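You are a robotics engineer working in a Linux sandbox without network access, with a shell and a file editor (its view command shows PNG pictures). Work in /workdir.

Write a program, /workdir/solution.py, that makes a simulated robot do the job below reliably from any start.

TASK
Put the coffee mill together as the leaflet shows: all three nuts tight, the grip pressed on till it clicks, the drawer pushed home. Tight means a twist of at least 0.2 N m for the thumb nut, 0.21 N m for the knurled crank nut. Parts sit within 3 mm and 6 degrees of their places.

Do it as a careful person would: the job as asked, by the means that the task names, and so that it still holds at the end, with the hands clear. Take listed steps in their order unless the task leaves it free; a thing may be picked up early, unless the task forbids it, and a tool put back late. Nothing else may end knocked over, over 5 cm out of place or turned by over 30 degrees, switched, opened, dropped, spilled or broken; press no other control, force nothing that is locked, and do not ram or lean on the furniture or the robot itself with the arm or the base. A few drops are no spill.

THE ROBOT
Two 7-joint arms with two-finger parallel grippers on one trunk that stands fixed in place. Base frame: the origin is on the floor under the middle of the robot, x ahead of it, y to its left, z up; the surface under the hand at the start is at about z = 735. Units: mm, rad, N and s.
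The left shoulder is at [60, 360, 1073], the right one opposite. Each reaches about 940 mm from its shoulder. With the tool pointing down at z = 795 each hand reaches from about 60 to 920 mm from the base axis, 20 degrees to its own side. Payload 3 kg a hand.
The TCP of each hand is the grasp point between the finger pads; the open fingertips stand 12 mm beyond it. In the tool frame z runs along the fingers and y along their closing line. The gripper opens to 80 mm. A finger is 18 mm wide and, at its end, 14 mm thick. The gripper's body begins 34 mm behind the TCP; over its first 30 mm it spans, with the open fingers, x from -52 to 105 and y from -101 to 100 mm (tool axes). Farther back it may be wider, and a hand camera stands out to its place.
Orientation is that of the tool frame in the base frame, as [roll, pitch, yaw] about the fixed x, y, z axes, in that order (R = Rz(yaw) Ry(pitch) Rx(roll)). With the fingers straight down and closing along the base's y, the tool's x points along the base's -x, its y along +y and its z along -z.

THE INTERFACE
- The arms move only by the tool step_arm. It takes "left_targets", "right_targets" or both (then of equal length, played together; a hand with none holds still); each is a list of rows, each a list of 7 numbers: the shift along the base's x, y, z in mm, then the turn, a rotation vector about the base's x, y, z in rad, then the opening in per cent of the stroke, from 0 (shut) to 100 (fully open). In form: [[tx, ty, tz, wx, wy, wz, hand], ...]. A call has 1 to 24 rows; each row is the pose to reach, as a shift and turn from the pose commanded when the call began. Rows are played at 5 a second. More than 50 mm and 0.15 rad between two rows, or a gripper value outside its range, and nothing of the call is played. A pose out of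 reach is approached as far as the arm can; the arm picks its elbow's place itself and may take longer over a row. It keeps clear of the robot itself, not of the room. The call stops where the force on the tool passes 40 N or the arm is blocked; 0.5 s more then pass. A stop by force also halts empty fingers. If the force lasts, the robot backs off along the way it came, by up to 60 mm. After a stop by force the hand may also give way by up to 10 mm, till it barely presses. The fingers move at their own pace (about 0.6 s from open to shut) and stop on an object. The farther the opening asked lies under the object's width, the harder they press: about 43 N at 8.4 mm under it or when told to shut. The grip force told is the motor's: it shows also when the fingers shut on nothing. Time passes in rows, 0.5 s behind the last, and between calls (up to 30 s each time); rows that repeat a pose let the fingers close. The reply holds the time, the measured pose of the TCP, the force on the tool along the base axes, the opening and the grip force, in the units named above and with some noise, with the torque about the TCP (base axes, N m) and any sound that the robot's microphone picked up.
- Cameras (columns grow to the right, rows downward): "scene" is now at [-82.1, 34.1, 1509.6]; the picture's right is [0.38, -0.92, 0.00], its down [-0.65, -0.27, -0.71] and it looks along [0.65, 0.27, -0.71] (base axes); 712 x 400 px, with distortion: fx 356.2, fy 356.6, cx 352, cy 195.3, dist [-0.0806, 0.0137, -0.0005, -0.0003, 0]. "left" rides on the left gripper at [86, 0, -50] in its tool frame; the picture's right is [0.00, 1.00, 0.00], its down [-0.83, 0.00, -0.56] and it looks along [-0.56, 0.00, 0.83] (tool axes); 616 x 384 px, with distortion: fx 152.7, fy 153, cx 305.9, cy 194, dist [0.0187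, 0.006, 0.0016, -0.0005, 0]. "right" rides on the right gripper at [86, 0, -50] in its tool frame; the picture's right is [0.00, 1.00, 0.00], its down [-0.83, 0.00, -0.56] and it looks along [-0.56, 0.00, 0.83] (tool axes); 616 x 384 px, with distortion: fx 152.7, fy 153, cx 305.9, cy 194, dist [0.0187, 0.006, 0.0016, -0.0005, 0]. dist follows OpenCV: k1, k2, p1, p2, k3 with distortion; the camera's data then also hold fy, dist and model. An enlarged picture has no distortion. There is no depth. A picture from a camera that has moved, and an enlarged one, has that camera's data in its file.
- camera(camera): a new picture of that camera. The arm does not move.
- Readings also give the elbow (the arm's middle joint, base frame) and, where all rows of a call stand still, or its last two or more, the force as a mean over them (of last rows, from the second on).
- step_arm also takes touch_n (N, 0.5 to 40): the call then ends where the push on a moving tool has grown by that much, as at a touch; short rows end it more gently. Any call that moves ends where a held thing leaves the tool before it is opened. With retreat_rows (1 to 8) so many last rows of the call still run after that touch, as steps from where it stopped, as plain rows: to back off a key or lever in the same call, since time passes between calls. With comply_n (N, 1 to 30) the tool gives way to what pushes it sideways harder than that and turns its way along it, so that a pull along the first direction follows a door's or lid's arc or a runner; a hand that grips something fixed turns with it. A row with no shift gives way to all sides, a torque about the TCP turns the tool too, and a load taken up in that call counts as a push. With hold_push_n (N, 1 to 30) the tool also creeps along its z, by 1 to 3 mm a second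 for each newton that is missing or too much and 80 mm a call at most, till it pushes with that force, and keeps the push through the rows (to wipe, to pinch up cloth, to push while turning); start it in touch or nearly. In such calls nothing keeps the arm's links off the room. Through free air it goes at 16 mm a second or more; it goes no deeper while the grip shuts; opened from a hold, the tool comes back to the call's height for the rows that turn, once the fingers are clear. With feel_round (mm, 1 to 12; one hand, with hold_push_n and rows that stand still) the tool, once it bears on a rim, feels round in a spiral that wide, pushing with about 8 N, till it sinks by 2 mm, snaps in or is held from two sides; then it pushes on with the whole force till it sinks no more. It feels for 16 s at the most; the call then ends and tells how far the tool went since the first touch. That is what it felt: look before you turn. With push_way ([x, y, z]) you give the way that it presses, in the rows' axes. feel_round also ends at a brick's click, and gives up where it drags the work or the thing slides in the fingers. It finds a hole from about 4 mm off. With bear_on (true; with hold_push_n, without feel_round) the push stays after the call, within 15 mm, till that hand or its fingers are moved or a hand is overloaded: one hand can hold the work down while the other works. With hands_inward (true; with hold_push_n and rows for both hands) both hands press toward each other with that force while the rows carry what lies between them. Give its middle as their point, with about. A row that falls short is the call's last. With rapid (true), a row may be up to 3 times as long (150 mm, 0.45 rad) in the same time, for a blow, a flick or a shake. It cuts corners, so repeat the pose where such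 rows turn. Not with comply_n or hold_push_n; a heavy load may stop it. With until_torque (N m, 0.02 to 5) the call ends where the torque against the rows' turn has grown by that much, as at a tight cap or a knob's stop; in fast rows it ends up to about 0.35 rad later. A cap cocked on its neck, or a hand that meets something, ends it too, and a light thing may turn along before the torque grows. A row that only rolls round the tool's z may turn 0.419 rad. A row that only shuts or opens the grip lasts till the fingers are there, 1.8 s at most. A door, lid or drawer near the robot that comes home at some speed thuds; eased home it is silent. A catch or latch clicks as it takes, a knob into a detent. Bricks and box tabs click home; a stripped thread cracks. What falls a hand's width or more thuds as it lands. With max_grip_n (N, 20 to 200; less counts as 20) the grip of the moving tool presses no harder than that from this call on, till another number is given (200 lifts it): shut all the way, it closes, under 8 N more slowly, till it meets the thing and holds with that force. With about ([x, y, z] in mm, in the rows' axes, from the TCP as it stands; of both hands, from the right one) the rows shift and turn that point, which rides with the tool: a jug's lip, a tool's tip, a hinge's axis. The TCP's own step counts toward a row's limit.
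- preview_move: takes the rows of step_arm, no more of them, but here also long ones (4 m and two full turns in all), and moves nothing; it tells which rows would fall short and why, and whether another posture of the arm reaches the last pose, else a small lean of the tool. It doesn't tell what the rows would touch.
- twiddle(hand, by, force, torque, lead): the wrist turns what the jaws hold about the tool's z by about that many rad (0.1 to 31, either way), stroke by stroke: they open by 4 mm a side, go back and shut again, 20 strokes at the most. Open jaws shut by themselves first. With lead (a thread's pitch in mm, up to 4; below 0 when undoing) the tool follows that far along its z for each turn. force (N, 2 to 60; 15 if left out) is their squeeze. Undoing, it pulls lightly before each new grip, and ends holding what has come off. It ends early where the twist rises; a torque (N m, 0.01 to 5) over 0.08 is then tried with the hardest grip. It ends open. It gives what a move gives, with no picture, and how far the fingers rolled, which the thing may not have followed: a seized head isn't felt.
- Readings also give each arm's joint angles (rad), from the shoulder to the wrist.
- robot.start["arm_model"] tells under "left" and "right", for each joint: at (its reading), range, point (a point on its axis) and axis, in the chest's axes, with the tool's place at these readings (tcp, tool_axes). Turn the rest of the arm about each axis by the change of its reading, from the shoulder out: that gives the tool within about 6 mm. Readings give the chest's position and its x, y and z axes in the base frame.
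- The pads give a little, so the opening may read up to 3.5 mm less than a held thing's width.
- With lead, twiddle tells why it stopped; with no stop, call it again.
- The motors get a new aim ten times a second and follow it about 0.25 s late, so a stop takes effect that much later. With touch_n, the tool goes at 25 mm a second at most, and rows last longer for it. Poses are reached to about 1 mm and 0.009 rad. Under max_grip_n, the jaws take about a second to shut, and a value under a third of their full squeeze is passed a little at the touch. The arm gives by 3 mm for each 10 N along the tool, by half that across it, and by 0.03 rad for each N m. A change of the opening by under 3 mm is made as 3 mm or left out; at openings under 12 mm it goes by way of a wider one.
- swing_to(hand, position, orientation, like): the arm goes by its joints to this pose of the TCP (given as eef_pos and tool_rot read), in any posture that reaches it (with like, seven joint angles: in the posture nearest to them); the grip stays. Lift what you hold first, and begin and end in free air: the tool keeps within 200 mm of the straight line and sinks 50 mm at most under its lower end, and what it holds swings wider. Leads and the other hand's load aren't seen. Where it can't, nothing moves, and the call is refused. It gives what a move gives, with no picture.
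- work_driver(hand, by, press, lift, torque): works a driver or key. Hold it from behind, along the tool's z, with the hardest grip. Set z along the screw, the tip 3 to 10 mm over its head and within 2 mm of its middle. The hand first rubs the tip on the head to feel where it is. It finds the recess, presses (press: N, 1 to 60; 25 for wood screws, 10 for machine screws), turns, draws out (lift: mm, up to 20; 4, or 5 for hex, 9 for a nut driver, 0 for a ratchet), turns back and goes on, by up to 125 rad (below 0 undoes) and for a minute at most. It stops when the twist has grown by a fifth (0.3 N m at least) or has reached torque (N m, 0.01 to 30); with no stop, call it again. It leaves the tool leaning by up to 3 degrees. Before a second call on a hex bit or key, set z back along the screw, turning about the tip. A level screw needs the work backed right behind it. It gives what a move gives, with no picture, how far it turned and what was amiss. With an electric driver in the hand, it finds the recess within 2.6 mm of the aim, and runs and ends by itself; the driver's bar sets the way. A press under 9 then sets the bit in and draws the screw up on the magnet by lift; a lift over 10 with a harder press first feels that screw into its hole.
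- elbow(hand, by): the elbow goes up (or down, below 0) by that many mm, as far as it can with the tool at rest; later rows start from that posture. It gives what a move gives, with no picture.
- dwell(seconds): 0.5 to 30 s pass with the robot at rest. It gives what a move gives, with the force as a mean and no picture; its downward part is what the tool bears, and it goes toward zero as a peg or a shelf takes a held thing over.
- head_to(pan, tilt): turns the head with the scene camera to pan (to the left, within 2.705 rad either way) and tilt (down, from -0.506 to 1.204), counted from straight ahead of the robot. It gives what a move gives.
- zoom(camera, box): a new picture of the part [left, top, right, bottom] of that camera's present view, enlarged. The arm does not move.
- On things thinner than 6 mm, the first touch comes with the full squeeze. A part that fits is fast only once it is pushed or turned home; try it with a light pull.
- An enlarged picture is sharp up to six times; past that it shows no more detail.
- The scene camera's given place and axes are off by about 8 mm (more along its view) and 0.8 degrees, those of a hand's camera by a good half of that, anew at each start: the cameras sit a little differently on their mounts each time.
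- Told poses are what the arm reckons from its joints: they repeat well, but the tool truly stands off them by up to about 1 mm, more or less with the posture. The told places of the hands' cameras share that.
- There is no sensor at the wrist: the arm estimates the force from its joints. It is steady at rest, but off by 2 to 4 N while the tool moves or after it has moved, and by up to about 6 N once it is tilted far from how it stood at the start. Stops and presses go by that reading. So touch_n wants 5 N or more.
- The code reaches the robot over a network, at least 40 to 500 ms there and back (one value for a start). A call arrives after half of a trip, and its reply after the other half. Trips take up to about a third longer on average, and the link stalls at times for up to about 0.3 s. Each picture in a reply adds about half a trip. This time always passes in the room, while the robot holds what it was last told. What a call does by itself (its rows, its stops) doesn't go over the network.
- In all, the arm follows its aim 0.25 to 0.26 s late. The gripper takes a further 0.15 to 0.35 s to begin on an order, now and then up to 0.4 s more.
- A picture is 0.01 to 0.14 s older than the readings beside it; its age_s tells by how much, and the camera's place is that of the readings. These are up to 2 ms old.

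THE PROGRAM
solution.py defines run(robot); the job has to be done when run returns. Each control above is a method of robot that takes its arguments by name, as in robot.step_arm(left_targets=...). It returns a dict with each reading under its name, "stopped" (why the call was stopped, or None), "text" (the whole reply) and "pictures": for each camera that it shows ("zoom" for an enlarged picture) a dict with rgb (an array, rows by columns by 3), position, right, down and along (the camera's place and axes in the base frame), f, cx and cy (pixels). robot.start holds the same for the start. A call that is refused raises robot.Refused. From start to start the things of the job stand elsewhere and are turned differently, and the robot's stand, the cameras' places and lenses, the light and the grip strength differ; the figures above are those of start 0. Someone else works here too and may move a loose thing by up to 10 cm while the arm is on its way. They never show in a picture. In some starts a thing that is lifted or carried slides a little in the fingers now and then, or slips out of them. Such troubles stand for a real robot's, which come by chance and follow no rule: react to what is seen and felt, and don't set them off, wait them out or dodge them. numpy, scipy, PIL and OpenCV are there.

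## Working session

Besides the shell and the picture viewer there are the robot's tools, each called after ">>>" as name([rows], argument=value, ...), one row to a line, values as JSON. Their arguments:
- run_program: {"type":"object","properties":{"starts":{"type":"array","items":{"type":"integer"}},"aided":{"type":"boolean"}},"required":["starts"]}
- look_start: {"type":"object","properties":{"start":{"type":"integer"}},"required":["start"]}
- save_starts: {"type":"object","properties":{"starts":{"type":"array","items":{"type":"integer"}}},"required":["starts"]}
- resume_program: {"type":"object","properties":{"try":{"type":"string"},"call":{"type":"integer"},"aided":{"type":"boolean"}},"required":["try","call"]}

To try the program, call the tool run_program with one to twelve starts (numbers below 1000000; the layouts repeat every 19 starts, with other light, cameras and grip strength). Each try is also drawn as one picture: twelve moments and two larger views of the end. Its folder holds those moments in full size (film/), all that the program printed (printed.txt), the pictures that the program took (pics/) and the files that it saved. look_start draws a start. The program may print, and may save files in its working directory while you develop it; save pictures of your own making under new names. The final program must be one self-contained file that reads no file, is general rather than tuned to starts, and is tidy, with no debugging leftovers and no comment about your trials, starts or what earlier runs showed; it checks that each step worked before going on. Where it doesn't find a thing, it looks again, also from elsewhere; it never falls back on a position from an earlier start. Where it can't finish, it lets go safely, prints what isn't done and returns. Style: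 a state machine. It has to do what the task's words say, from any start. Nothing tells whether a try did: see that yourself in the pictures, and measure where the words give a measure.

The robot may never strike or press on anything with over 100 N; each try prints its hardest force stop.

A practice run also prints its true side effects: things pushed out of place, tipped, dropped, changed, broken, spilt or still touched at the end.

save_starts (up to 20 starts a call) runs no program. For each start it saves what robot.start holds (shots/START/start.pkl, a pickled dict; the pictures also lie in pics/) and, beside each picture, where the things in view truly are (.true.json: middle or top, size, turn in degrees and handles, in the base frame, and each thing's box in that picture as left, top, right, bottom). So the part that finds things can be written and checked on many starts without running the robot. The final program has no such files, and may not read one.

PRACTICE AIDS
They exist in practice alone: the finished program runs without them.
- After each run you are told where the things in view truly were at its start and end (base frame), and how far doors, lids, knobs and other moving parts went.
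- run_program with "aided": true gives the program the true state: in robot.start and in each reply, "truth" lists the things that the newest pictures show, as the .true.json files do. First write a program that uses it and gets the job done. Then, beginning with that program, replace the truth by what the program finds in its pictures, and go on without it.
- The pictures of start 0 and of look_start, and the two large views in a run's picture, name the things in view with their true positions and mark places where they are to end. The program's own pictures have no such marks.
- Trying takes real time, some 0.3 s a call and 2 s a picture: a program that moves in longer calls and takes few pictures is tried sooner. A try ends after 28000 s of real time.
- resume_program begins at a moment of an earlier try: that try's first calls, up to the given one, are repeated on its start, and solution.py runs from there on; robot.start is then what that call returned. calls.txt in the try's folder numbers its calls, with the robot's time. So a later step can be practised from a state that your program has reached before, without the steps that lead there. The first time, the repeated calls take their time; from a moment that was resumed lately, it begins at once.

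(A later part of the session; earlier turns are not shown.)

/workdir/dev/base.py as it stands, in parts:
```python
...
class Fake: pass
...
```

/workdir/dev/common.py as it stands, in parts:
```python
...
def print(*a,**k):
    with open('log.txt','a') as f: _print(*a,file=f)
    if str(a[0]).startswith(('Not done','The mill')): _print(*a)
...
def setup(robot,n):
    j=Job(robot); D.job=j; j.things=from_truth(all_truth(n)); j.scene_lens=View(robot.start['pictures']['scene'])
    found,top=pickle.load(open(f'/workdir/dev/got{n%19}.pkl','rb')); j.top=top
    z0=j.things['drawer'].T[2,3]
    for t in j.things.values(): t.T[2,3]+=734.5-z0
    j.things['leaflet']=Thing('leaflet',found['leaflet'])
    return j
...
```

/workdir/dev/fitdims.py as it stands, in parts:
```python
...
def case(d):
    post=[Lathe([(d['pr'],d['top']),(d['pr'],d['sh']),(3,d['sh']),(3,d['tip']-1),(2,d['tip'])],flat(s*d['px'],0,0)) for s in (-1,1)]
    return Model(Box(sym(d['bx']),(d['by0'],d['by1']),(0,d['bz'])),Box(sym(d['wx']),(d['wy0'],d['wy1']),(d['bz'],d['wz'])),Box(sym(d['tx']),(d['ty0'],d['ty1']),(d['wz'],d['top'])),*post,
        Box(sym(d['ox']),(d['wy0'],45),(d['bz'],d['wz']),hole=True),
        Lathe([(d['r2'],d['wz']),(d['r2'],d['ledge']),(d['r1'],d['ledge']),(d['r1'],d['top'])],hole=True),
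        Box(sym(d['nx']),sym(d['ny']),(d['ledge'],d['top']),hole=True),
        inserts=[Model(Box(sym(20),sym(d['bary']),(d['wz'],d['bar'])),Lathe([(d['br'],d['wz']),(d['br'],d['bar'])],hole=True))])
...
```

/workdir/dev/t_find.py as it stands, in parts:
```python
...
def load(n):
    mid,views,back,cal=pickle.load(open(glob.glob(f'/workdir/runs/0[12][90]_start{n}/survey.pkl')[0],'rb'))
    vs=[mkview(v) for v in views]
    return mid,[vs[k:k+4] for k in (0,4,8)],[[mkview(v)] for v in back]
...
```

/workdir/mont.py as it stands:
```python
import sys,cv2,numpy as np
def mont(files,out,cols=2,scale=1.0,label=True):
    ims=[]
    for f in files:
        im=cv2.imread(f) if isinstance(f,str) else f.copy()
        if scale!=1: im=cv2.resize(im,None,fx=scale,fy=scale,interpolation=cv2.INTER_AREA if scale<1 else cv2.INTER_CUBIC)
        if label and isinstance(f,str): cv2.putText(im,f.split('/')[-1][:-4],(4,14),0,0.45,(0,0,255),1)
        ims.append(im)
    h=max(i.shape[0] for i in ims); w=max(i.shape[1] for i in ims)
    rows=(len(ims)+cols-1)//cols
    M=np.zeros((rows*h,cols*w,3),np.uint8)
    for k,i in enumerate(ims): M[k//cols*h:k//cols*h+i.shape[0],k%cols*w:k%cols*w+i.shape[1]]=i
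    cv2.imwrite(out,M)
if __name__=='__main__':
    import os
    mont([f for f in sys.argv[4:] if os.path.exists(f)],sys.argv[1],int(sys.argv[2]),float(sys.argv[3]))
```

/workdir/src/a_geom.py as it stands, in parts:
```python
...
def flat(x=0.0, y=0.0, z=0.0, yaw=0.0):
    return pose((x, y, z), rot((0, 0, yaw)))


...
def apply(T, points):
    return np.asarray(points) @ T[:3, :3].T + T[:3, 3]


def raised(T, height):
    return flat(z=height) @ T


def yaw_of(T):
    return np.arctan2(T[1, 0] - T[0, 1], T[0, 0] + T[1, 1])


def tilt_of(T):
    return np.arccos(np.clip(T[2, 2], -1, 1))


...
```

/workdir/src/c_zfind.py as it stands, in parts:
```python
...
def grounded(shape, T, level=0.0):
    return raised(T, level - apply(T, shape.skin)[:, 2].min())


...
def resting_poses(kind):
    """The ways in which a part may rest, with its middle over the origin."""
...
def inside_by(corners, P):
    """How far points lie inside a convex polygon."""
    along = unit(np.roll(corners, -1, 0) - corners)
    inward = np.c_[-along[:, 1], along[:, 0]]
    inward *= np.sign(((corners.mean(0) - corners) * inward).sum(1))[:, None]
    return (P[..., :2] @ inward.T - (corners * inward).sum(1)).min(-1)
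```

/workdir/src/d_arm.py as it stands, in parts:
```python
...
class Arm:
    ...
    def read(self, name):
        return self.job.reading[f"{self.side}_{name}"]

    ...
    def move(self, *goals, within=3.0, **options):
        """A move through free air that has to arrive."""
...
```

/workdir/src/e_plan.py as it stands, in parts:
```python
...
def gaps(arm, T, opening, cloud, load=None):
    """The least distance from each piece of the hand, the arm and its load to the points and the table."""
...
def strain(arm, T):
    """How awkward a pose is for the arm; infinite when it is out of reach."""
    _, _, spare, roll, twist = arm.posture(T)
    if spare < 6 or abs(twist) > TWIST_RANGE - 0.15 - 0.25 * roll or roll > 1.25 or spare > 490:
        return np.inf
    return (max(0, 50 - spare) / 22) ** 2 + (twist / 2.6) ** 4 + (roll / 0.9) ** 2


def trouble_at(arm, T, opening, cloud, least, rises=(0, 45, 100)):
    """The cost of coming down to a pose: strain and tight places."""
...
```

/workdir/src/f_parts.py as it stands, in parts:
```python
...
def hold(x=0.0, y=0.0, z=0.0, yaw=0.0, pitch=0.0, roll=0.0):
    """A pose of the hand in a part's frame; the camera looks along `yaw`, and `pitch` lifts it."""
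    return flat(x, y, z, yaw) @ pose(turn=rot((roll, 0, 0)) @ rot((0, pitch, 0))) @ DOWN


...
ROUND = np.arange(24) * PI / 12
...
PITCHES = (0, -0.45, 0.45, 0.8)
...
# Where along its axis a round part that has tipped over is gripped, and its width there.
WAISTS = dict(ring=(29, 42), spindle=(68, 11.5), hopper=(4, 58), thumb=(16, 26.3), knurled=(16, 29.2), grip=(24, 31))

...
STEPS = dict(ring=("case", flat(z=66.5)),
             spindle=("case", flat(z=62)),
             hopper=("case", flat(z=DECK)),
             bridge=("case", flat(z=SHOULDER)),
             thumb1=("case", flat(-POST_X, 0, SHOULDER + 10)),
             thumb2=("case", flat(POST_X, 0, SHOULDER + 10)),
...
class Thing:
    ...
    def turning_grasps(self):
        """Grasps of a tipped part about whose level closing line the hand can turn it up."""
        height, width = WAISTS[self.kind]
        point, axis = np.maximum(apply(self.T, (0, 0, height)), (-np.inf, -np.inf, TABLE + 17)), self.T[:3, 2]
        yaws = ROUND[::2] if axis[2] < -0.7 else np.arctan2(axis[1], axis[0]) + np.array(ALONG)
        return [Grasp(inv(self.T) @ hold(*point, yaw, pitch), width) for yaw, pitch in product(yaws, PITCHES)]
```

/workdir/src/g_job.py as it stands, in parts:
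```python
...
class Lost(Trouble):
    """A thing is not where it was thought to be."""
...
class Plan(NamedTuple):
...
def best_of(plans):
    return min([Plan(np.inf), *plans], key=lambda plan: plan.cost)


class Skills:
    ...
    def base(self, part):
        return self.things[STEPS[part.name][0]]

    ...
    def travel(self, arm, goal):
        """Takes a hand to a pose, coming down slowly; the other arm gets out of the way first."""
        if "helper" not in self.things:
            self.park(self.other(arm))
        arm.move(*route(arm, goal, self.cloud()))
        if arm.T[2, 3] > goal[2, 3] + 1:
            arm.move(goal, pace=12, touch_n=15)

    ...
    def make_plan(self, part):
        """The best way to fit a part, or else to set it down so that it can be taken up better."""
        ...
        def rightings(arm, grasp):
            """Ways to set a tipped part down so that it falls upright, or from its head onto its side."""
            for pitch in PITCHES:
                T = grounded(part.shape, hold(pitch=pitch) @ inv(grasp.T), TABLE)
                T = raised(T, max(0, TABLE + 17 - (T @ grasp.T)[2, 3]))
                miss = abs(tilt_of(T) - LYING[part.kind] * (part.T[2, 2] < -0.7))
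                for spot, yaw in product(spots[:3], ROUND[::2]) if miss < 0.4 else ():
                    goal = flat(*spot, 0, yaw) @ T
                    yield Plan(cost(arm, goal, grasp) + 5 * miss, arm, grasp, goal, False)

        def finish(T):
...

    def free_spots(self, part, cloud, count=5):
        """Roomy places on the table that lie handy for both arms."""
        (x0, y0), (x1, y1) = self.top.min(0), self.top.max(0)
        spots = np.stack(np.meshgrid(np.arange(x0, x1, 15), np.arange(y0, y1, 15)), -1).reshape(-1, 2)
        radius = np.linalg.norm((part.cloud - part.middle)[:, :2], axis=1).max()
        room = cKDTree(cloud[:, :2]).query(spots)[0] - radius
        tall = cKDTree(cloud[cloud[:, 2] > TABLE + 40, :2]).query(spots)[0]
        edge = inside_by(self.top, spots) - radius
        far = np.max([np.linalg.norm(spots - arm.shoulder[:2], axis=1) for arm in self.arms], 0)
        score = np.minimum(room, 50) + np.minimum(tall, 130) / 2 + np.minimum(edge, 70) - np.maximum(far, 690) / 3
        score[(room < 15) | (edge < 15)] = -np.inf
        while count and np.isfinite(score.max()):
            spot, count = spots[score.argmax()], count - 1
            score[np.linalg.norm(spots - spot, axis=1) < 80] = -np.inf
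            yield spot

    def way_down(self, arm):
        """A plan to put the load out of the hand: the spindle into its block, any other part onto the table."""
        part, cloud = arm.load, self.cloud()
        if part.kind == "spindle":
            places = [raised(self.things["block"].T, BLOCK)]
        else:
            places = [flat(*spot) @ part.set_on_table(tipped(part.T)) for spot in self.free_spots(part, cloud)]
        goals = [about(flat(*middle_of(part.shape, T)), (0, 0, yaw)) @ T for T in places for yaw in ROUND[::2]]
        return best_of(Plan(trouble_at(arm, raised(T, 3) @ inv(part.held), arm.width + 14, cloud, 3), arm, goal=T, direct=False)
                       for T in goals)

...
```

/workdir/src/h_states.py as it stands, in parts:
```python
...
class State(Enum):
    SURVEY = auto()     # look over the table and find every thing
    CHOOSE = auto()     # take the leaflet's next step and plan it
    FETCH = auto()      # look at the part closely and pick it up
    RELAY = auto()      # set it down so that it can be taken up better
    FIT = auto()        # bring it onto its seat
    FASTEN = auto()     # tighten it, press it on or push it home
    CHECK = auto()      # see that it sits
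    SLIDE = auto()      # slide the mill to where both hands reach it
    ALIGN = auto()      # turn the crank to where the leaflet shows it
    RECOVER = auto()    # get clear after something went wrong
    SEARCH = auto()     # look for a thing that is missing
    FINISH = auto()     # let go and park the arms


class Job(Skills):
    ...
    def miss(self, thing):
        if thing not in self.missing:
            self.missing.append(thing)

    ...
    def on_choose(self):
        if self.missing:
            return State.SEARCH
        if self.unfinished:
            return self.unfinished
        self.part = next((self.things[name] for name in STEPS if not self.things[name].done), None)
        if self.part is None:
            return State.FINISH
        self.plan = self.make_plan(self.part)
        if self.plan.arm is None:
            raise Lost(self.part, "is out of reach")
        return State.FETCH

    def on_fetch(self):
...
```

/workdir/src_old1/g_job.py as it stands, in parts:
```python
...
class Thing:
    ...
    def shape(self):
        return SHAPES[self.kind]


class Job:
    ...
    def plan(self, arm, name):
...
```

```bash
cd /workdir && cat dev/base.py; cat > dev/t_tip.py <<'EOF'
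exec(open('/workdir/dev/base.py').read())
rng=np.random.default_rng(1)
for n in map(int,sys.argv[1:]):
    r=Fake(); r.start=pickle.load(open(f'/workdir/shots/{n}/start.pkl','rb')); j=setup(r,n)
    for name in STEPS:
        th=j.things[name]; T0=th.T
        if th.kind in LYING and name!='thumb2':
            rests=resting_poses(th.kind)
            for rest in [rests[len(rests)//2 if th.kind=='ring' else 1]]+([rests[-1]] if th.kind!='spindle' else []):
                s=f'{n:2d} {name:8s} tilt {np.degrees(tilt_of(rest)):.0f}'; t0=time.time()
                for trial in range(3):
                    cloud=j.cloud(th)
                    for _ in range(200):
                        u=rng.uniform(0,1); p=T0[:2,3]*u+(1-u)*j.things['case'].T[:2,3]+rng.normal(0,30,2)
                        th.T=flat(*p,TABLE,rng.uniform(0,7))@rest
                        if cKDTree(cloud[:,:2]).query(th.cloud[:,:2])[0].min()>8 and inside_by(j.top,th.cloud).min()>5: break
                    s+=' |'
                    for k in range(4):
                        p=j.make_plan(th); s+=f' {p.cost:.0f}'+(p.arm.side[0] if p.arm else '')
                        if p.direct: break
                        s+=f'>{np.degrees(tilt_of(p.goal)):.0f}'
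                        th.T=p.goal
                        if tilt_of(th.T)<0.5: th.T=grounded(th.shape,flat(*th.T[:3,3]),TABLE)
                print(s,f'{time.time()-t0:.0f}s',flush=True)
        th.T=j.base(th).T@STEPS[name][1]; th.on_mill=True
EOF
(python3 dev/t_tip.py 3 13 > /tmp/a.txt 2>&1 &) ; timeout 560 python3 dev/t_tip.py 11 17; cat /tmp/a.txt
```

```text
import sys,os
src=''.join(open(f'/workdir/src/{n}').read() for n in sorted(os.listdir('/workdir/src')) if n.endswith('.py'))
exec(compile(src,'src','exec'))
_r=refine
exec(compile(open('/workdir/dev/common.py').read(),'common','exec'))
refine=_r; print=_print
def draw(view,items,s=1.5,gap=7):
    im=cv2.resize(view.rgb[...,::-1],None,fx=s,fy=s,interpolation=cv2.INTER_CUBIC)
    for shape,T in items:
        E=view.outline(shape,T,gap/view.scale(T[:3,3]))
        for u in view.project(apply(T,E[:,:3])): cv2.circle(im,(int((u[0]+.5)*s*8-4),int((u[1]+.5)*s*8-4)),7,(255,0,255),-1,cv2.LINE_AA,3)
    return im
class Fake: pass
def fake_job(n):
    r=Fake(); r.start=pickle.load(open(f'/workdir/shots/{n}/start.pkl','rb')); j=Job(r); j.things=from_truth(all_truth(n))
    return j
def loadfit(p):
    kind,rgb,f,c,cam,T,rd=pickle.load(open(p,'rb'))
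    v=View(dict(rgb=rgb,f=f[0],fy=f[1],cx=c[0],cy=c[1]),cam)
    hs=[(pose(rd[s+'_eef_pos'],Rotation.from_euler('xyz',rd[s+'_tool_rot']).as_matrix()),rd[s+'_grip_width']) for s in('left','right')]
    H,w=min(hs,key=lambda h:np.linalg.norm(h[0][:3,3]-cam[:3,3])); v.blinds=[(Solid(*hand_shape(w).pieces[:9]),H)]; v.hand=H; v.w=w
    return kind,v,T
def mkview(v):
    w=View(dict(rgb=v[0],f=v[1][0],fy=v[1][1],cx=v[2][0],cy=v[2][1]),v[3]); w.blinds=[(Solid(*hand_shape(v[5]).pieces[:9]),v[4])]; return w
11 ring     tilt 90 | 4l>18 4l | 5l>18 4l | inf 11s
11 ring     tilt 180 | 6l>108 inf | 6l>108 inf | 6l>108 inf 45s
11 spindle  tilt 95 | inf | inf | 10l>95 5l 24s
11 hopper   tilt 68 | 5l | 4l | 7l 3s
11 hopper   tilt 180 | inf | inf | inf 0s
11 thumb1   tilt 90 | 9r>18 2l | 11l>90 7r>18 2l | 7l>18 2l 13s
11 thumb1   tilt 180 | 9l>108 inf | 7r>108 inf | 8l>108 inf 38s
11 knurled  tilt 90 | 7l>18 2l | 8r>18 2l | 9l>90 7r>18 2l 16s
11 knurled  tilt 180 | 7r>108 inf | 8l>108 inf | 7l>108 inf 49s
11 grip     tilt 90 | 11l>90 5l>18 0l | 9l>90 5r>18 0l | inf 32s
11 grip     tilt 180 | inf | 7l>108 inf | 8l>108 inf 59s
17 ring     tilt 90 | 6l>18 5r | inf | inf 10s
17 ring     tilt 180 | 6r>108 inf | 7r>108 inf | 6r>108 inf 44s
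17 spindle  tilt 95 | inf | inf | inf 15s
17 hopper   tilt 68 | 5r | 4r | 4r 3s
17 hopper   tilt 180 | inf | inf | inf 0s
17 thumb1   tilt 90 | 9r>90 7r>18 2l | 9r>90 7l>18 2l | 9r>90 7r>18 2l 20s
17 thumb1   tilt 180 | 17r>180 7r>108 inf | 7r>108 inf | 10r>180 7l>108 inf 53s
17 knurled  tilt 90 | 8r>18 2r | 8r>18 2r | 7r>18 2r 7s
17 knurled  tilt 180 | 7r>108 inf | 7r>108 inf | 7r>108 inf 24s
17 grip     tilt 90 | 5r>18 0r | 6r>18 0r | 6r>18 0r 9s
17 grip     tilt 180 | 8r>108 inf | 7r>108 inf | 7r>108 inf 39s
 3 ring     tilt 90 | inf | inf | 5l>90 4r>18 4l 15s
 3 ring     tilt 180 | 6l>108 inf | 5l>108 inf | 5l>108 inf 44s
 3 spindle  tilt 95 | inf | inf | inf 10s
 3 hopper   tilt 68 | inf | 5l | 6l 19s
 3 hopper   tilt 180 | inf | inf | inf 0s
 3 thumb1   tilt 90 | 7r>18 2l | 7l>18 2l | 9l>90 7r>18 2l 11s
 3 thumb1   tilt 180 | 7r>108 inf | 7r>108 inf | 8l>108 inf 40s
 3 knurled  tilt 90 | 7l>18 2l | 9l>90 7r>18 2l | inf 13s
 3 knurled  tilt 180 | 7r>108 inf | 7r>108 inf | 16l>180 7r>108 inf 53s
 3 grip     tilt 90 | 8l>90 5r>18 0l | inf | 5r>18 0l 18s
 3 grip     tilt 180 | 8r>108 inf | 7r>108 inf | 7r>108 inf 59s
13 ring     tilt 90 | inf | inf | inf 10s
13 ring     tilt 180 | 5l>108 inf | 7l>108 inf | 6l>108 inf 48s
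13 spindle  tilt 95 | inf | inf | inf 11s
13 hopper   tilt 68 | 5l | 6l | 4l 2s
13 hopper   tilt 180 | inf | inf | inf 0s
13 thumb1   tilt 90 | inf | inf | inf 10s
13 thumb1   tilt 180 | 9l>108 inf | 13l>180 7l>108 inf | inf 50s
13 knurled  tilt 90 | 7r>18 2l | 7l>18 2l | inf 6s
13 knurled  tilt 180 | 17l>180 7r>108 inf | 7r>108 inf | 16l>180 7r>108 inf 31s
13 grip     tilt 90 | inf | 6l>18 0l | 10l>90 5l>18 0l 12s
13 grip     tilt 180 | 8l>108 inf | 7l>108 inf | 8l>108 inf 36s
```

```bash
cd /workdir
cat > dev/t_tip2.py <<'EOF'
exec(open('/workdir/dev/base.py').read())
for n in range(19):
    r=Fake(); r.start=pickle.load(open(f'/workdir/shots/{n}/start.pkl','rb')); j=setup(r,n)
    th=j.things['ring']; th.T=j.base(th).T@STEPS['ring'][1]; th.on_mill=True
    th=j.things['spindle']; cloud=j.cloud(th); case=j.things['case'].T
    th.T=flat(500,0,TABLE)@resting_poses('spindle')[1]
    s=f'{n:2d} case {case[:2,3].round()} {np.degrees(yaw_of(case)):5.0f}'
    for h in (68,88):
        WAISTS['spindle']=(h,11.5); s+=f' | h{h}'
        for k,g in enumerate(th.turning_grasps()):
            c=[min(trouble_at(arm,raised(case@STEPS['spindle'][1]@flat(yaw=y),3)@g.T,19.5,cloud,0.2) for y in ROUND) for arm in j.arms]
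            if np.isfinite(min(c)): s+=f' g{k}:{c[0]:.0f},{c[1]:.0f}'
    print(s,flush=True)
EOF
timeout 500 python3 dev/t_tip2.py
```

```text
 0 case [547. 468.]   179 | h68 g2:1,inf g3:1,inf g5:1,inf | h88 g2:1,inf g3:0,inf g4:1,inf g5:1,inf
 1 case [788. 288.]  -103 | h68 g2:0,inf g3:1,inf g5:1,inf | h88 g2:0,inf g3:1,inf g4:2,inf g5:1,inf
 2 case [626. 311.]  -163 | h68 g2:3,inf g3:1,3 g5:1,inf | h88 g2:2,5 g3:0,1 g4:1,inf g5:1,3
 3 case [768. 334.]  -124 | h68 g2:2,inf g3:1,inf g5:1,inf | h88 g2:1,inf g3:0,inf g4:1,inf g5:1,inf
 4 case [671. 388.]    26 | h68 g2:3,inf g3:1,inf g5:1,inf | h88 g2:2,inf g3:0,inf g4:3,inf g5:1,inf
 5 case [685. 387.]   -92 | h68 g2:0,inf g3:0,inf g5:1,inf | h88 g2:0,inf g3:0,inf g5:1,inf
 6 case [614. 419.]  -174 | h68 g2:2,inf g3:1,inf g5:1,inf | h88 g2:1,inf g3:0,inf g4:2,inf g5:1,inf
 7 case [626. 369.]     5 | h68 g2:2,inf g3:1,inf g5:1,inf | h88 g2:1,inf g3:0,3 g4:2,inf g5:1,inf
 8 case [483. 439.]     2 | h68 g2:2,inf g3:1,2 g5:1,4 | h88 g2:1,3 g3:1,1 g4:1,inf g5:1,2
 9 case [587. 388.]    32 | h68 g3:2,inf g5:0,inf | h88 g2:3,inf g3:0,3 g4:1,inf g5:0,inf
10 case [698. 341.]  -167 | h68 g2:3,inf g3:1,inf g5:1,inf | h88 g2:2,inf g3:0,inf g5:1,inf
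11 case [524. 401.]   176 | h68 g2:2,inf g3:1,2 g5:1,3 | h88 g2:1,3 g3:0,0 g4:1,inf g5:1,1
12 case [642. 372.]   -39 | h68 g2:1,inf g3:0,inf g5:1,inf | h88 g2:1,inf g3:0,inf g4:2,inf g5:1,inf
13 case [618. 496.]   -87 | h68 g2:0,inf g3:0,inf g5:1,inf | h88 g2:0,inf g3:0,inf g4:1,inf g5:1,inf
14 case [615. 409.]    -2 | h68 g2:2,inf g3:1,inf g5:1,inf | h88 g2:1,inf g3:0,inf g4:2,inf g5:1,inf
15 case [668. 395.]  -177 | h68 g2:2,inf g3:1,inf g5:1,inf | h88 g2:1,inf g3:0,inf g4:2,inf g5:1,inf
16 case [675. 484.]   -88 | h68 g2:0,inf g3:0,inf g5:1,inf | h88 g2:0,inf g3:0,inf g4:1,inf g5:1,inf
17 case [ 666. -118.]   -16 | h68 g2:5,3 g3:1,2 g5:4,2 | h88 g2:4,2 g3:1,0 g4:6,2 g5:3,1
18 case [756. 196.]   -25 | h68 g2:3,6 g3:1,2 g5:2,3 | h88 g2:2,3 g3:0,1 g5:2,2
```

```bash
cd /workdir && cat > dev/t_tip3.py <<'EOF'
exec(open('/workdir/dev/base.py').read())
rng=np.random.default_rng(1)
for n in range(0,19,2):
    r=Fake(); r.start=pickle.load(open(f'/workdir/shots/{n}/start.pkl','rb')); j=setup(r,n)
    th=j.things['ring']; th.T=j.base(th).T@STEPS['ring'][1]; th.on_mill=True
    th=j.things['spindle']; cloud=j.cloud(th); T0=th.T; tree=cKDTree(cloud[:,:2])
    s=f'{n:2d} {T0[:2,3].round()} case {j.things["case"].T[:2,3].round()}'
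    for trial in range(6):
        for _ in range(200):
            th.T=flat(*T0[:2,3]+rng.normal(0,60,2),TABLE,rng.uniform(0,7))@resting_poses('spindle')[1]
            if tree.query(th.cloud[:,:2])[0].min()>3 and inside_by(j.top,th.cloud).min()>5: break
        s+=' | '
        for g in th.turning_grasps():
            T=th.T@g.T; st=min(strain(a,T) for a in j.arms); room=gaps(j.arms[0],T,26.5,cloud)
            s+='s' if not np.isfinite(st) else 't' if room[-4]<.5 else 'f' if room[:8].min()<3 else 'b' if room[8:-4].min()<3 else 'a' if room[-3:].min()<3 else '+'
    print(s,flush=True)
EOF
timeout 500 python3 dev/t_tip3.py; grep -n "true\|TRUE\|truth" runs/032_start3/log.txt | tail -3 | cut -c1-250; ls runs/032_start3 | head -30; ls runs/032_start3/film
```

```text
 0 [636. 631.] case [547. 468.] | +bbb+b+b | ++ssbs++ | ssfffffs | ssssbsbb | fffsfffs | fsfffffs
 2 [654. 555.] case [626. 311.] | fffffsff | +s+++++b | ffffffff | ++bb+b++ | sss++s+b | +++s+s+b
 4 [631. 594.] case [671. 388.] | bbbbbbsb | bbbbbbbb | fffsffff | ++sb+b+s | bbsbbsbb | +s+s+bss
 6 [522. 588.] case [614. 419.] | ++++++++ | ffffffff | +++++++b | +s++++bs | ffffffff | ffsfffff
 8 [554. 575.] case [483. 439.] | +sbbssss | fsffffff | ffffffff | ++++++++ | ssssbbbb | +b+++++s
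10 [761. 544.] case [698. 341.] | fsffffss | bsbbbbss | fssfffss | ss+++bbb | +fff+sff | ssssssss
12 [565. 532.] case [642. 372.] | fsffffff | ++bb+s++ | ++bb+s++ | bsbbbbbb | ss+s+++b | sfffffff
14 [637. 546.] case [615. 409.] | fffffsff | +bbb+sbb | fffsffff | ++ffbs+b | ffffssfs | +++b+b+b
16 [613. 642.] case [675. 484.] | +++bsb+b | fsfffffs | +s+s+++b | sffffffs | ssfsffff | ffssfsff
18 [549. 479.] case [756. 196.] | +bbb+bbb | +++++++b | ssss+s+b | ffffssfs | +s++++sa | fff+fsff
43:   TRUE [([768.0, 334.0, 814.0], -124.0, 0)] case [([768.0, 334.0, 808.0], -124.0, 0)] crank [([580.0, 101.0, 748.0], -61.0, 0)]
calls.txt
f012_ring.pkl
f014_ring.pkl
f017_ring.pkl
f019_ring.pkl
f029_ring.pkl
f031_ring.pkl
f034_ring.pkl
f036_ring.pkl
f039_ring.pkl
f040_x.pkl
f047_ring.pkl
f050_x.pkl
f051_ring.pkl
f053_spindle.pkl
f055_spindle.pkl
f058_spindle.pkl
f060_spindle.pkl
film
film.png
log.txt
o012_ring.jpg
o014_ring.jpg
o017_ring.jpg
o019_ring.jpg
o029_ring.jpg
o031_ring.jpg
o034_ring.jpg
o036_ring.jpg
o039_ring.jpg
00_0s.png
01_7s.png
02_18s.png
03_23s.png
04_23s.png
05_30s.png
06_42s.png
07_47s.png
08_54s.png
09_61s.png
10_69s.png
11_73s.png
```

```bash
cd /workdir && ls runs/032_start3/*.jpg runs/028_start2/*.jpg runs/032_start11/*.jpg runs/031_start11/*.jpg | awk -F/ '{a[$2]=$0} END{for(k in a)print a[k]}'; python3 mont.py /tmp/m.png 2 0.8 runs/032_start3/film/11_*.png runs/028_start2/film/11_*.png runs/032_start11/film/11_*.png runs/031_start11/film/11_*.png; python3 -c "
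from PIL import Image; print(Image.open('/tmp/m.png').size)"
```

```text
runs/028_start2/o050_spindle.jpg
runs/032_start3/o067_end.jpg
runs/032_start11/o175_end.jpg
runs/031_start11/o206_thumb.jpg
(1024, 640)
```

View /tmp/m.png

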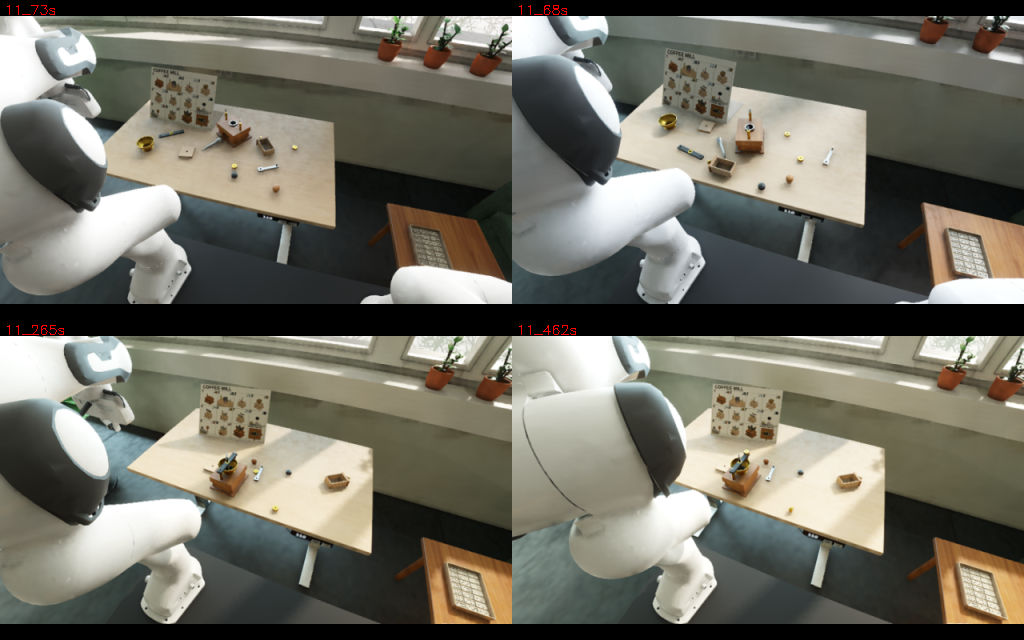

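```bash
cd /workdir && python3 - <<'EOF'
def sub(f,a,b,n=1):
    s=open(f).read(); assert s.count(a)==n,(f,a,s.count(a)); open(f,'w').write(s.replace(a,b))
g='src/g_job.py'; h='src/h_states.py'; f='src/f_parts.py'
sub(f,'''WAISTS = dict(ring=(29, 42), spindle=(68, 11.5), hopper=(4, 58), thumb=(16, 26.3), knurled=(16, 29.2), grip=(24, 31))''',
'''WAISTS = dict(ring=((29,), 42), spindle=((38, 62, 84), 11.5), hopper=((4,), 58), thumb=((16,), 26.3),
              knurled=((16,), 29.2), grip=((24,), 31))''')
sub(f,'''        height, width = WAISTS[self.kind]
        point, axis = np.maximum(apply(self.T, (0, 0, height)), (-np.inf, -np.inf, TABLE + 17)), self.T[:3, 2]
''','''        (heights, width), axis = WAISTS[self.kind], self.T[:3, 2]
        points = np.maximum(self.T[:3, 3] + np.outer(heights, axis), (-np.inf, -np.inf, TABLE + 17))
''')
sub(f,'for yaw, pitch in product(yaws, PITCHES)]','for point, yaw, pitch in product(points, yaws, PITCHES)]')
sub(g,'''                miss = abs(tilt_of(T) - LYING[part.kind] * (part.T[2, 2] < -0.7))
                for spot, yaw in product(spots[:3], ROUND[::2]) if miss < 0.4 else ():
                    goal = flat(*spot, 0, yaw) @ T
                    yield Plan(cost(arm, goal, grasp) + 5 * miss, arm, grasp, goal, False)
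''','''                for spot, yaw in product(spots[:3], ROUND[::2]) if tilt_of(T) < tilt_of(part.T) - 1.15 else ():
                    goal = flat(*spot, 0, yaw) @ T
                    yield Plan(cost(arm, goal, grasp), arm, grasp, goal, False)
''')
sub(g,'''    def free_spots(self, part, cloud, count=5):
        """Roomy places on the table that lie handy for both arms."""
        (x0, y0), (x1, y1) = self.top.min(0), self.top.max(0)
        spots = np.stack(np.meshgrid(np.arange(x0, x1, 15), np.arange(y0, y1, 15)), -1).reshape(-1, 2)
        radius = np.linalg.norm((part.cloud - part.middle)[:, :2], axis=1).max()
        room = cKDTree(cloud[:, :2]).query(spots)[0] - radius
        tall = cKDTree(cloud[cloud[:, 2] > TABLE + 40, :2]).query(spots)[0]
        edge = inside_by(self.top, spots) - radius
        far = np.max([np.linalg.norm(spots - arm.shoulder[:2], axis=1) for arm in self.arms], 0)
        score = np.minimum(room, 50) + np.minimum(tall, 130) / 2 + np.minimum(edge, 70) - np.maximum(far, 690) / 3
        score[(room < 15) | (edge < 15)] = -np.inf
''','''    def rate_spots(self, part, cloud, spots):
        """How roomy and how handy for both arms places on the table are, and whether the part fits there."""
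        radius = np.linalg.norm((part.cloud - part.middle)[:, :2], axis=1).max()
        room = cKDTree(cloud[:, :2]).query(spots)[0] - radius
        tall = cKDTree(cloud[cloud[:, 2] > TABLE + 40, :2]).query(spots)[0]
        edge = inside_by(self.top, spots) - radius
        far = np.max([np.linalg.norm(spots - arm.shoulder[:2], axis=1) for arm in self.arms], 0)
        score = np.minimum(room, 50) + np.minimum(tall, 130) / 2 + np.minimum(edge, 70) - np.maximum(far, 690) / 3
        return score, (room > 15) & (edge > 15)

    def free_spots(self, part, cloud, count=5):
        (x0, y0), (x1, y1) = self.top.min(0), self.top.max(0)
        spots = np.stack(np.meshgrid(np.arange(x0, x1, 15), np.arange(y0, y1, 15)), -1).reshape(-1, 2)
        score, fits = self.rate_spots(part, cloud, spots)
        score[~fits] = -np.inf
''')
sub(g,'''    def way_down(self, arm):''','''    def shove_plan(self, part):
        """The best stroke of the shut fingertips that pushes a hemmed-in part towards open table."""
        others, cloud, points, middle = self.cloud(part), self.cloud(), part.cloud[:, :2], part.middle[:2]
        tree, plans = cKDTree(others[:, :2]), []
        room, edge = min(4, tree.query(points)[0].min() - 1), min(20, inside_by(self.top, points).min())
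        for heading, far in product(ROUND[::2], (40, 90)):
            way, side = rot((0, 0, heading))[:2, :2].T
            path = points + way * np.arange(10, far + 1, 10)[:, None, None]
            if tree.query(path)[0].min() > room and inside_by(self.top, path).min() > edge:
                behind = ((points - middle)[abs((points - middle) @ side) < 12] @ way).min() - 21
                gain = self.rate_spots(part, others, middle + far * way)[0] / 5
                for arm, yaw, pitch in product(self.arms, ROUND[::2], PITCHES[:3]):
                    stroke = [hold(*middle + s * way, TABLE + 17, yaw, pitch) for s in behind + np.linspace(0, far + 8, 3)]
                    cost = trouble_at(arm, stroke[0], 0, cloud, 2)
                    if np.isfinite(cost):
                        cost += max(trouble_at(arm, T, 0, others, 2, (0,)) for T in stroke[1:])
                        plans.append(Plan(cost - gain, arm, goal=stroke))
        return best_of(plans)

    def way_down(self, arm):''')
sub(h,'''    FIT = auto() ''','''    SHOVE = auto()      # push it to where a hand can get at it
    FIT = auto() ''')
sub(h,'''        if self.plan.arm is None:
            raise Lost(self.part, "is out of reach")
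        return State.FETCH
''','''        return State.FETCH if self.plan.arm else State.SHOVE

    def on_shove(self):
        self.plan = self.shove_plan(self.part)
        arm, stroke = self.plan.arm, self.plan.goal
        if arm is None:
            raise Lost(self.part, "is out of reach")
        arm.opening = 0
        self.travel(arm, stroke[0])
        arm.go(stroke[-1], pace=4, touch_n=10)
        self.part.T = flat(*(arm.T - stroke[0])[:2, 3]) @ self.part.T
        self.miss(self.part)
        arm.move(raised(arm.T, 50), pace=12)
        return State.CHOOSE
''')
EOF
cat > dev/t_tip.py <<'EOF'
exec(open('/workdir/dev/base.py').read())
rng=np.random.default_rng(1)
kinds=sys.argv[1].split(',')
for n in map(int,sys.argv[2:]):
    r=Fake(); r.start=pickle.load(open(f'/workdir/shots/{n}/start.pkl','rb')); j=setup(r,n)
    for name in STEPS:
        th=j.things[name]; T0=th.T
        if name in kinds:
            rests=resting_poses(th.kind)
            for rest in [rests[len(rests)//2 if th.kind=='ring' else 1]]:
                s=f'{n:2d} {name:8s} tilt {np.degrees(tilt_of(rest)):.0f}'; t0=time.time()
                for trial in range(4):
                    cloud=j.cloud(th)
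                    for _ in range(200):
                        u=rng.uniform(0,1); p=T0[:2,3]*u+(1-u)*j.things['case'].T[:2,3]+rng.normal(0,30,2)
                        th.T=flat(*p,TABLE,rng.uniform(0,7))@rest
                        if cKDTree(cloud[:,:2]).query(th.cloud[:,:2])[0].min()>3 and inside_by(j.top,th.cloud).min()>5: break
                    s+=' |'
                    for k in range(5):
                        p=j.make_plan(th); s+=f' {p.cost:.0f}'+(p.arm.side[0] if p.arm else '')
                        if not p.arm:
                            p=j.shove_plan(th)
                            if not p.arm: s+=' STUCK'; break
                            d=(p.goal[-1]-p.goal[0])[:2,3]; s+=f' shove{d.round()}'; th.T=flat(*d)@th.T; continue
                        if p.direct: break
                        s+=f'>{np.degrees(tilt_of(p.goal)):.0f}'
                        th.T=p.goal
                        if tilt_of(th.T)<0.5: th.T=grounded(th.shape,flat(*th.T[:3,3]),TABLE)
                print(s,f'{time.time()-t0:.0f}s',flush=True)
        th.T=j.base(th).T@STEPS[name][1]; th.on_mill=True
EOF
(timeout 500 python3 dev/t_tip.py spindle,thumb1 3 13 > /tmp/a.txt 2>&1 &) ; timeout 500 python3 dev/t_tip.py spindle,ring 11 17; sleep 45; cat /tmp/a.txt
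```

```text
Traceback (most recent call last):
  File "/workdir/dev/t_tip.py", line 22, in <module>
    p=j.shove_plan(th)
  File "src", line 1183, in shove_plan
  File "src", line 1159, in rate_spots
numpy.exceptions.AxisError: axis 1 is out of bounds for array of dimension 1Traceback (most recent call last):
  File "/workdir/dev/t_tip.py", line 22, in <module>
    p=j.shove_plan(th)
  File "src", line 1183, in shove_plan
  File "src", line 1159, in rate_spots
    return sqrt(add.reduce(s, axis=axis, keepdims=keepdims))
                ~~~~~~~~~~^^^^^^^^^^^^^^^^^^^^^^^^^^^^^^^^^
numpy.exceptions.AxisError: axis 1 is out of bounds for array of dimension 1
```

```bash
cd /workdir && sed -i 's/np.linalg.norm(spots - arm.shoulder\[:2\], axis=1)/np.linalg.norm(spots - arm.shoulder[:2], axis=-1)/' src/g_job.py; (timeout 520 python3 dev/t_tip.py spindle,thumb1 3 13 > /tmp/a.txt 2>&1 &) ; timeout 520 python3 dev/t_tip.py spindle,ring 11 17; sleep 30; cat /tmp/a.txt
```

```text
11 ring     tilt 90 | 3l>18 4l | 4l>18 4l | inf shove[  0. -48.] inf STUCK | 5l>90 2r>18 4l 32s
11 spindle  tilt 95 | 4l | inf STUCK | inf STUCK | inf STUCK 72s
17 ring     tilt 90 | 4r>18 5r | inf shove[24. 42.] inf shove[24. 42.] inf STUCK | inf shove[ 0. 48.] inf shove[  0. -48.] inf shove[ 0. 48.] inf shove[  0. -48.] inf shove[ 0. 48.] | 3l>18 5r 184s
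17 spindle  tilt 95 | inf shove[-98.   0.] 9r>95 5r | 8r>95 5r | inf shove[-42.  24.] inf shove[48.  0.] inf STUCK | inf shove[-98.   0.] inf shove[-42. -24.] 5r 187s
 3 spindle  tilt 95 | inf shove[-49. -85.] 11l>95 4l | inf shove[-49. -85.] 4l | 7l>95 4l | 5l 109s
 3 thumb1   tilt 90 | 7l>18 2l | inf STUCK | 13l>90 5l>18 2l | 8l>18 2l 24s
13 spindle  tilt 95 | inf shove[  0. -48.] inf STUCK | inf STUCK | inf STUCK | inf STUCK 59s
13 thumb1   tilt 90 | inf STUCK | 9l>90 5r>18 2l | inf shove[-98.   0.] 7l>18 2l | 8l>90 5r>18 2l 44s
```

```bash
cd /workdir && cat > dev/t_tip4.py <<'EOF'
exec(open('/workdir/dev/base.py').read())
def top(j,th):
    im=np.full((300,300,3),255,np.uint8); c=th.middle[:2]
    for t in j.things.values():
        for p in t.cloud:
            u=(p[:2]-c)*.75; col=(0,0,255) if t is th else (0,0,0) if p[2]>TABLE+45 else (160,160,160)
            cv2.circle(im,(int(150-u[1]),int(150-u[0])),1,col,-1)
    return im
rng=np.random.default_rng(1); ims=[]
for n,name in ((11,'spindle'),(13,'spindle'),(13,'thumb1'),(17,'ring')):
    r=Fake(); r.start=pickle.load(open(f'/workdir/shots/{n}/start.pkl','rb')); j=setup(r,n)
    for nm in STEPS:
        th=j.things[nm]
        if nm==name: break
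        th.T=j.base(th).T@STEPS[nm][1]; th.on_mill=True
    rests=resting_poses(th.kind); rest=rests[len(rests)//2 if th.kind=='ring' else 1]; T0=th.T; cloud=j.cloud(th)
    for trial in range(4):
        for _ in range(200):
            u=rng.uniform(0,1); p=T0[:2,3]*u+(1-u)*j.things['case'].T[:2,3]+rng.normal(0,30,2)
            th.T=flat(*p,TABLE,rng.uniform(0,7))@rest
            if cKDTree(cloud[:,:2]).query(th.cloud[:,:2])[0].min()>3 and inside_by(j.top,th.cloud).min()>5: break
        im=top(j,th); p=j.shove_plan(th)
        if p.arm:
            a,b=[((T[:2,3]-th.middle[:2])*.75) for T in (p.goal[0],p.goal[-1])]
            cv2.arrowedLine(im,(int(150-a[1]),int(150-a[0])),(int(150-b[1]),int(150-b[0])),(255,0,0),2)
        ims.append(im)
cv2.imwrite('/tmp/m.png',np.vstack([np.hstack(ims[k:k+4]) for k in range(0,16,4)])[::1,::1])
EOF
timeout 550 python3 dev/t_tip4.py && python3 -c "
import cv2; cv2.imwrite('/tmp/m.png',cv2.resize(cv2.imread('/tmp/m.png'),None,fx=.75,fy=.75,interpolation=cv2.INTER_AREA))"
```

```text
(no output)
```

View /tmp/m.png

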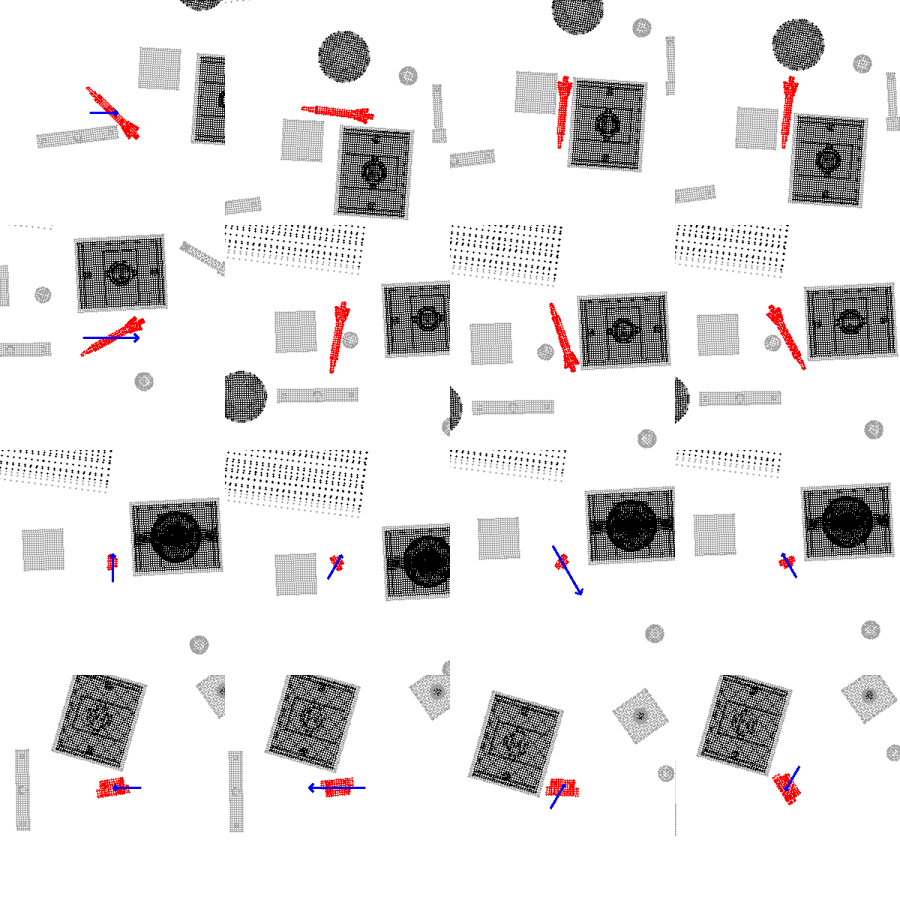

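```bash
cd /workdir && python3 - <<'EOF'
s=open('src/g_job.py').read()
a=s.index('    def shove_plan'); b=s.index('    def way_down')
s=s[:a]+'''    def shove_plan(self, part):
        """The best stroke of the shut fingertips that pushes a hemmed-in part towards open table."""
        others, cloud, points, middle = self.cloud(part), self.cloud(), part.cloud[:, :2], part.middle[:2]
        tree, plans, steps = cKDTree(others[:, :2]), [], np.arange(10, 150, 10)
        edge = min(20, inside_by(self.top, points).min())
        for heading in ROUND:
            way, side = rot((0, 0, heading))[:2, :2].T
            path = points + way * steps[:, None, None]
            brushes = np.cumsum((tree.query(path)[0] < 3).mean(1))
            worth = self.rate_spots(part, others, middle + way * steps[:, None])[0] / 5 - 12 * brushes
            worth[(brushes > 0.6) | (steps < 30) | (inside_by(self.top, path).min(1) < edge)] = -np.inf
            behind = ((points - middle)[abs((points - middle) @ side) < 12] @ way).min() - 21
            for arm, yaw, pitch in product(self.arms, ROUND[::2], PITCHES) if np.isfinite(worth.max()) else ():
                start = hold(*middle + behind * way, TABLE + 17, yaw, pitch)
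                cost = trouble_at(arm, start, 0, cloud, 2)
                for k in range(2, worth.argmax() + 3, 3) if np.isfinite(cost) else ():
                    end = flat(*(steps[min(k, worth.argmax())] + 8) * way) @ start
                    if not np.isfinite(trouble_at(arm, end, 0, others, 2, (0,))):
                        break
                    plans.append(Plan(cost / 2 - worth[min(k, worth.argmax())], arm, goal=(start, end)))
        return best_of(plans)

'''+s[b:]
open('src/g_job.py','w').write(s)
EOF
(timeout 540 python3 dev/t_tip.py spindle,thumb1 13 > /tmp/a.txt 2>&1 &) ; timeout 540 python3 dev/t_tip.py spindle,ring 11 17; sleep 10; cat /tmp/a.txt
```

```text
11 ring     tilt 90 | 3l>18 4l | 4l>18 4l | inf shove[ 19. -33.] inf shove[ 27. -27.] inf STUCK | 5l>90 2r>18 4l 84s
11 spindle  tilt 95 | 4l | inf shove[-10. -37.] inf STUCK | inf shove[ 37. -10.] inf STUCK | inf shove[-37. -10.] inf STUCK 152s
13 spindle  tilt 95 | inf shove[  0. -38.] inf STUCK | inf shove[  0. -58.] 7l | inf shove[-18. -66.] inf shove[-10. -37.] inf STUCK | inf shove[66. 18.] inf STUCK 229s
13 thumb1   tilt 90 | inf STUCK | 8l>18 2l | inf shove[59. 34.] inf shove[ 19. -33.] inf STUCK | inf shove[ 37. -10.] inf STUCK 139s
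```

```bash
cd /workdir && sed -e 's/d=(p.goal\[-1\]-p.goal\[0\])\[:2,3\];/d=(p.goal[-1]-p.goal[0])[:2,3]; d-=11*unit(d);/' -i dev/t_tip.py && python3 - <<'EOF'
s=open('/workdir/dev/t_tip.py').read()
s=s.replace("s+=' STUCK'; break","s+=' STUCK'; ims.append(top(j,th)); cv2.imwrite(f'/tmp/stuck{os.getpid()}.png',np.hstack(ims)); break")
s=s.replace("rng=np","""ims=[]
def top(j,th):
    im=np.full((250,250,3),255,np.uint8); c=th.middle[:2]
    for t in j.things.values():
        for p in t.cloud:
            u=(p[:2]-c)*.6; col=(0,0,255) if t is th else (0,0,0) if p[2]>TABLE+45 else (160,160,160)
            cv2.circle(im,(int(125-u[1]),int(125-u[0])),1,col,-1)
    return im
rng=np""",1)
open('/workdir/dev/t_tip.py','w').write(s)
EOF
rm -f /tmp/stuck*; (timeout 500 python3 dev/t_tip.py spindle,thumb1 13 > /tmp/a.txt 2>&1 &) ; timeout 500 python3 dev/t_tip.py spindle,ring 11; sleep 150; cat /tmp/a.txt; python3 - <<'EOF'
import cv2,glob,numpy as np
ims=[cv2.imread(f) for f in glob.glob('/tmp/stuck*')]; w=max(i.shape[1] for i in ims)
cv2.imwrite('/tmp/m.png',np.vstack([np.pad(i,((0,2),(0,w-i.shape[1]),(0,0))) for i in ims]))
EOF
```

```text
11 ring     tilt 90 | 3l>18 4l | 4l>18 4l | inf shove[ 14. -23.] inf shove[ 14. -23.] inf STUCK | 5l>90 2r>18 4l 65s
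11 spindle  tilt 95 | 4l | inf shove[ -7. -26.] inf shove[ -7. -26.] inf STUCK | inf shove[26. -7.] inf STUCK | inf shove[-26.  -7.] inf STUCK 185s
13 spindle  tilt 95 | inf shove[  0. -27.] inf STUCK | inf shove[  0. -47.] 8l>95 4l | inf shove[-15. -55.] inf shove[ -7. -26.] inf STUCK | inf shove[55. 15.] inf shove[26.  7.] inf STUCK 258s
13 thumb1   tilt 90 | inf STUCK | 8l>18 2l | inf shove[49. 29.] inf shove[ 23. -14.] inf STUCK | inf shove[26. -7.] inf STUCK 126s
```

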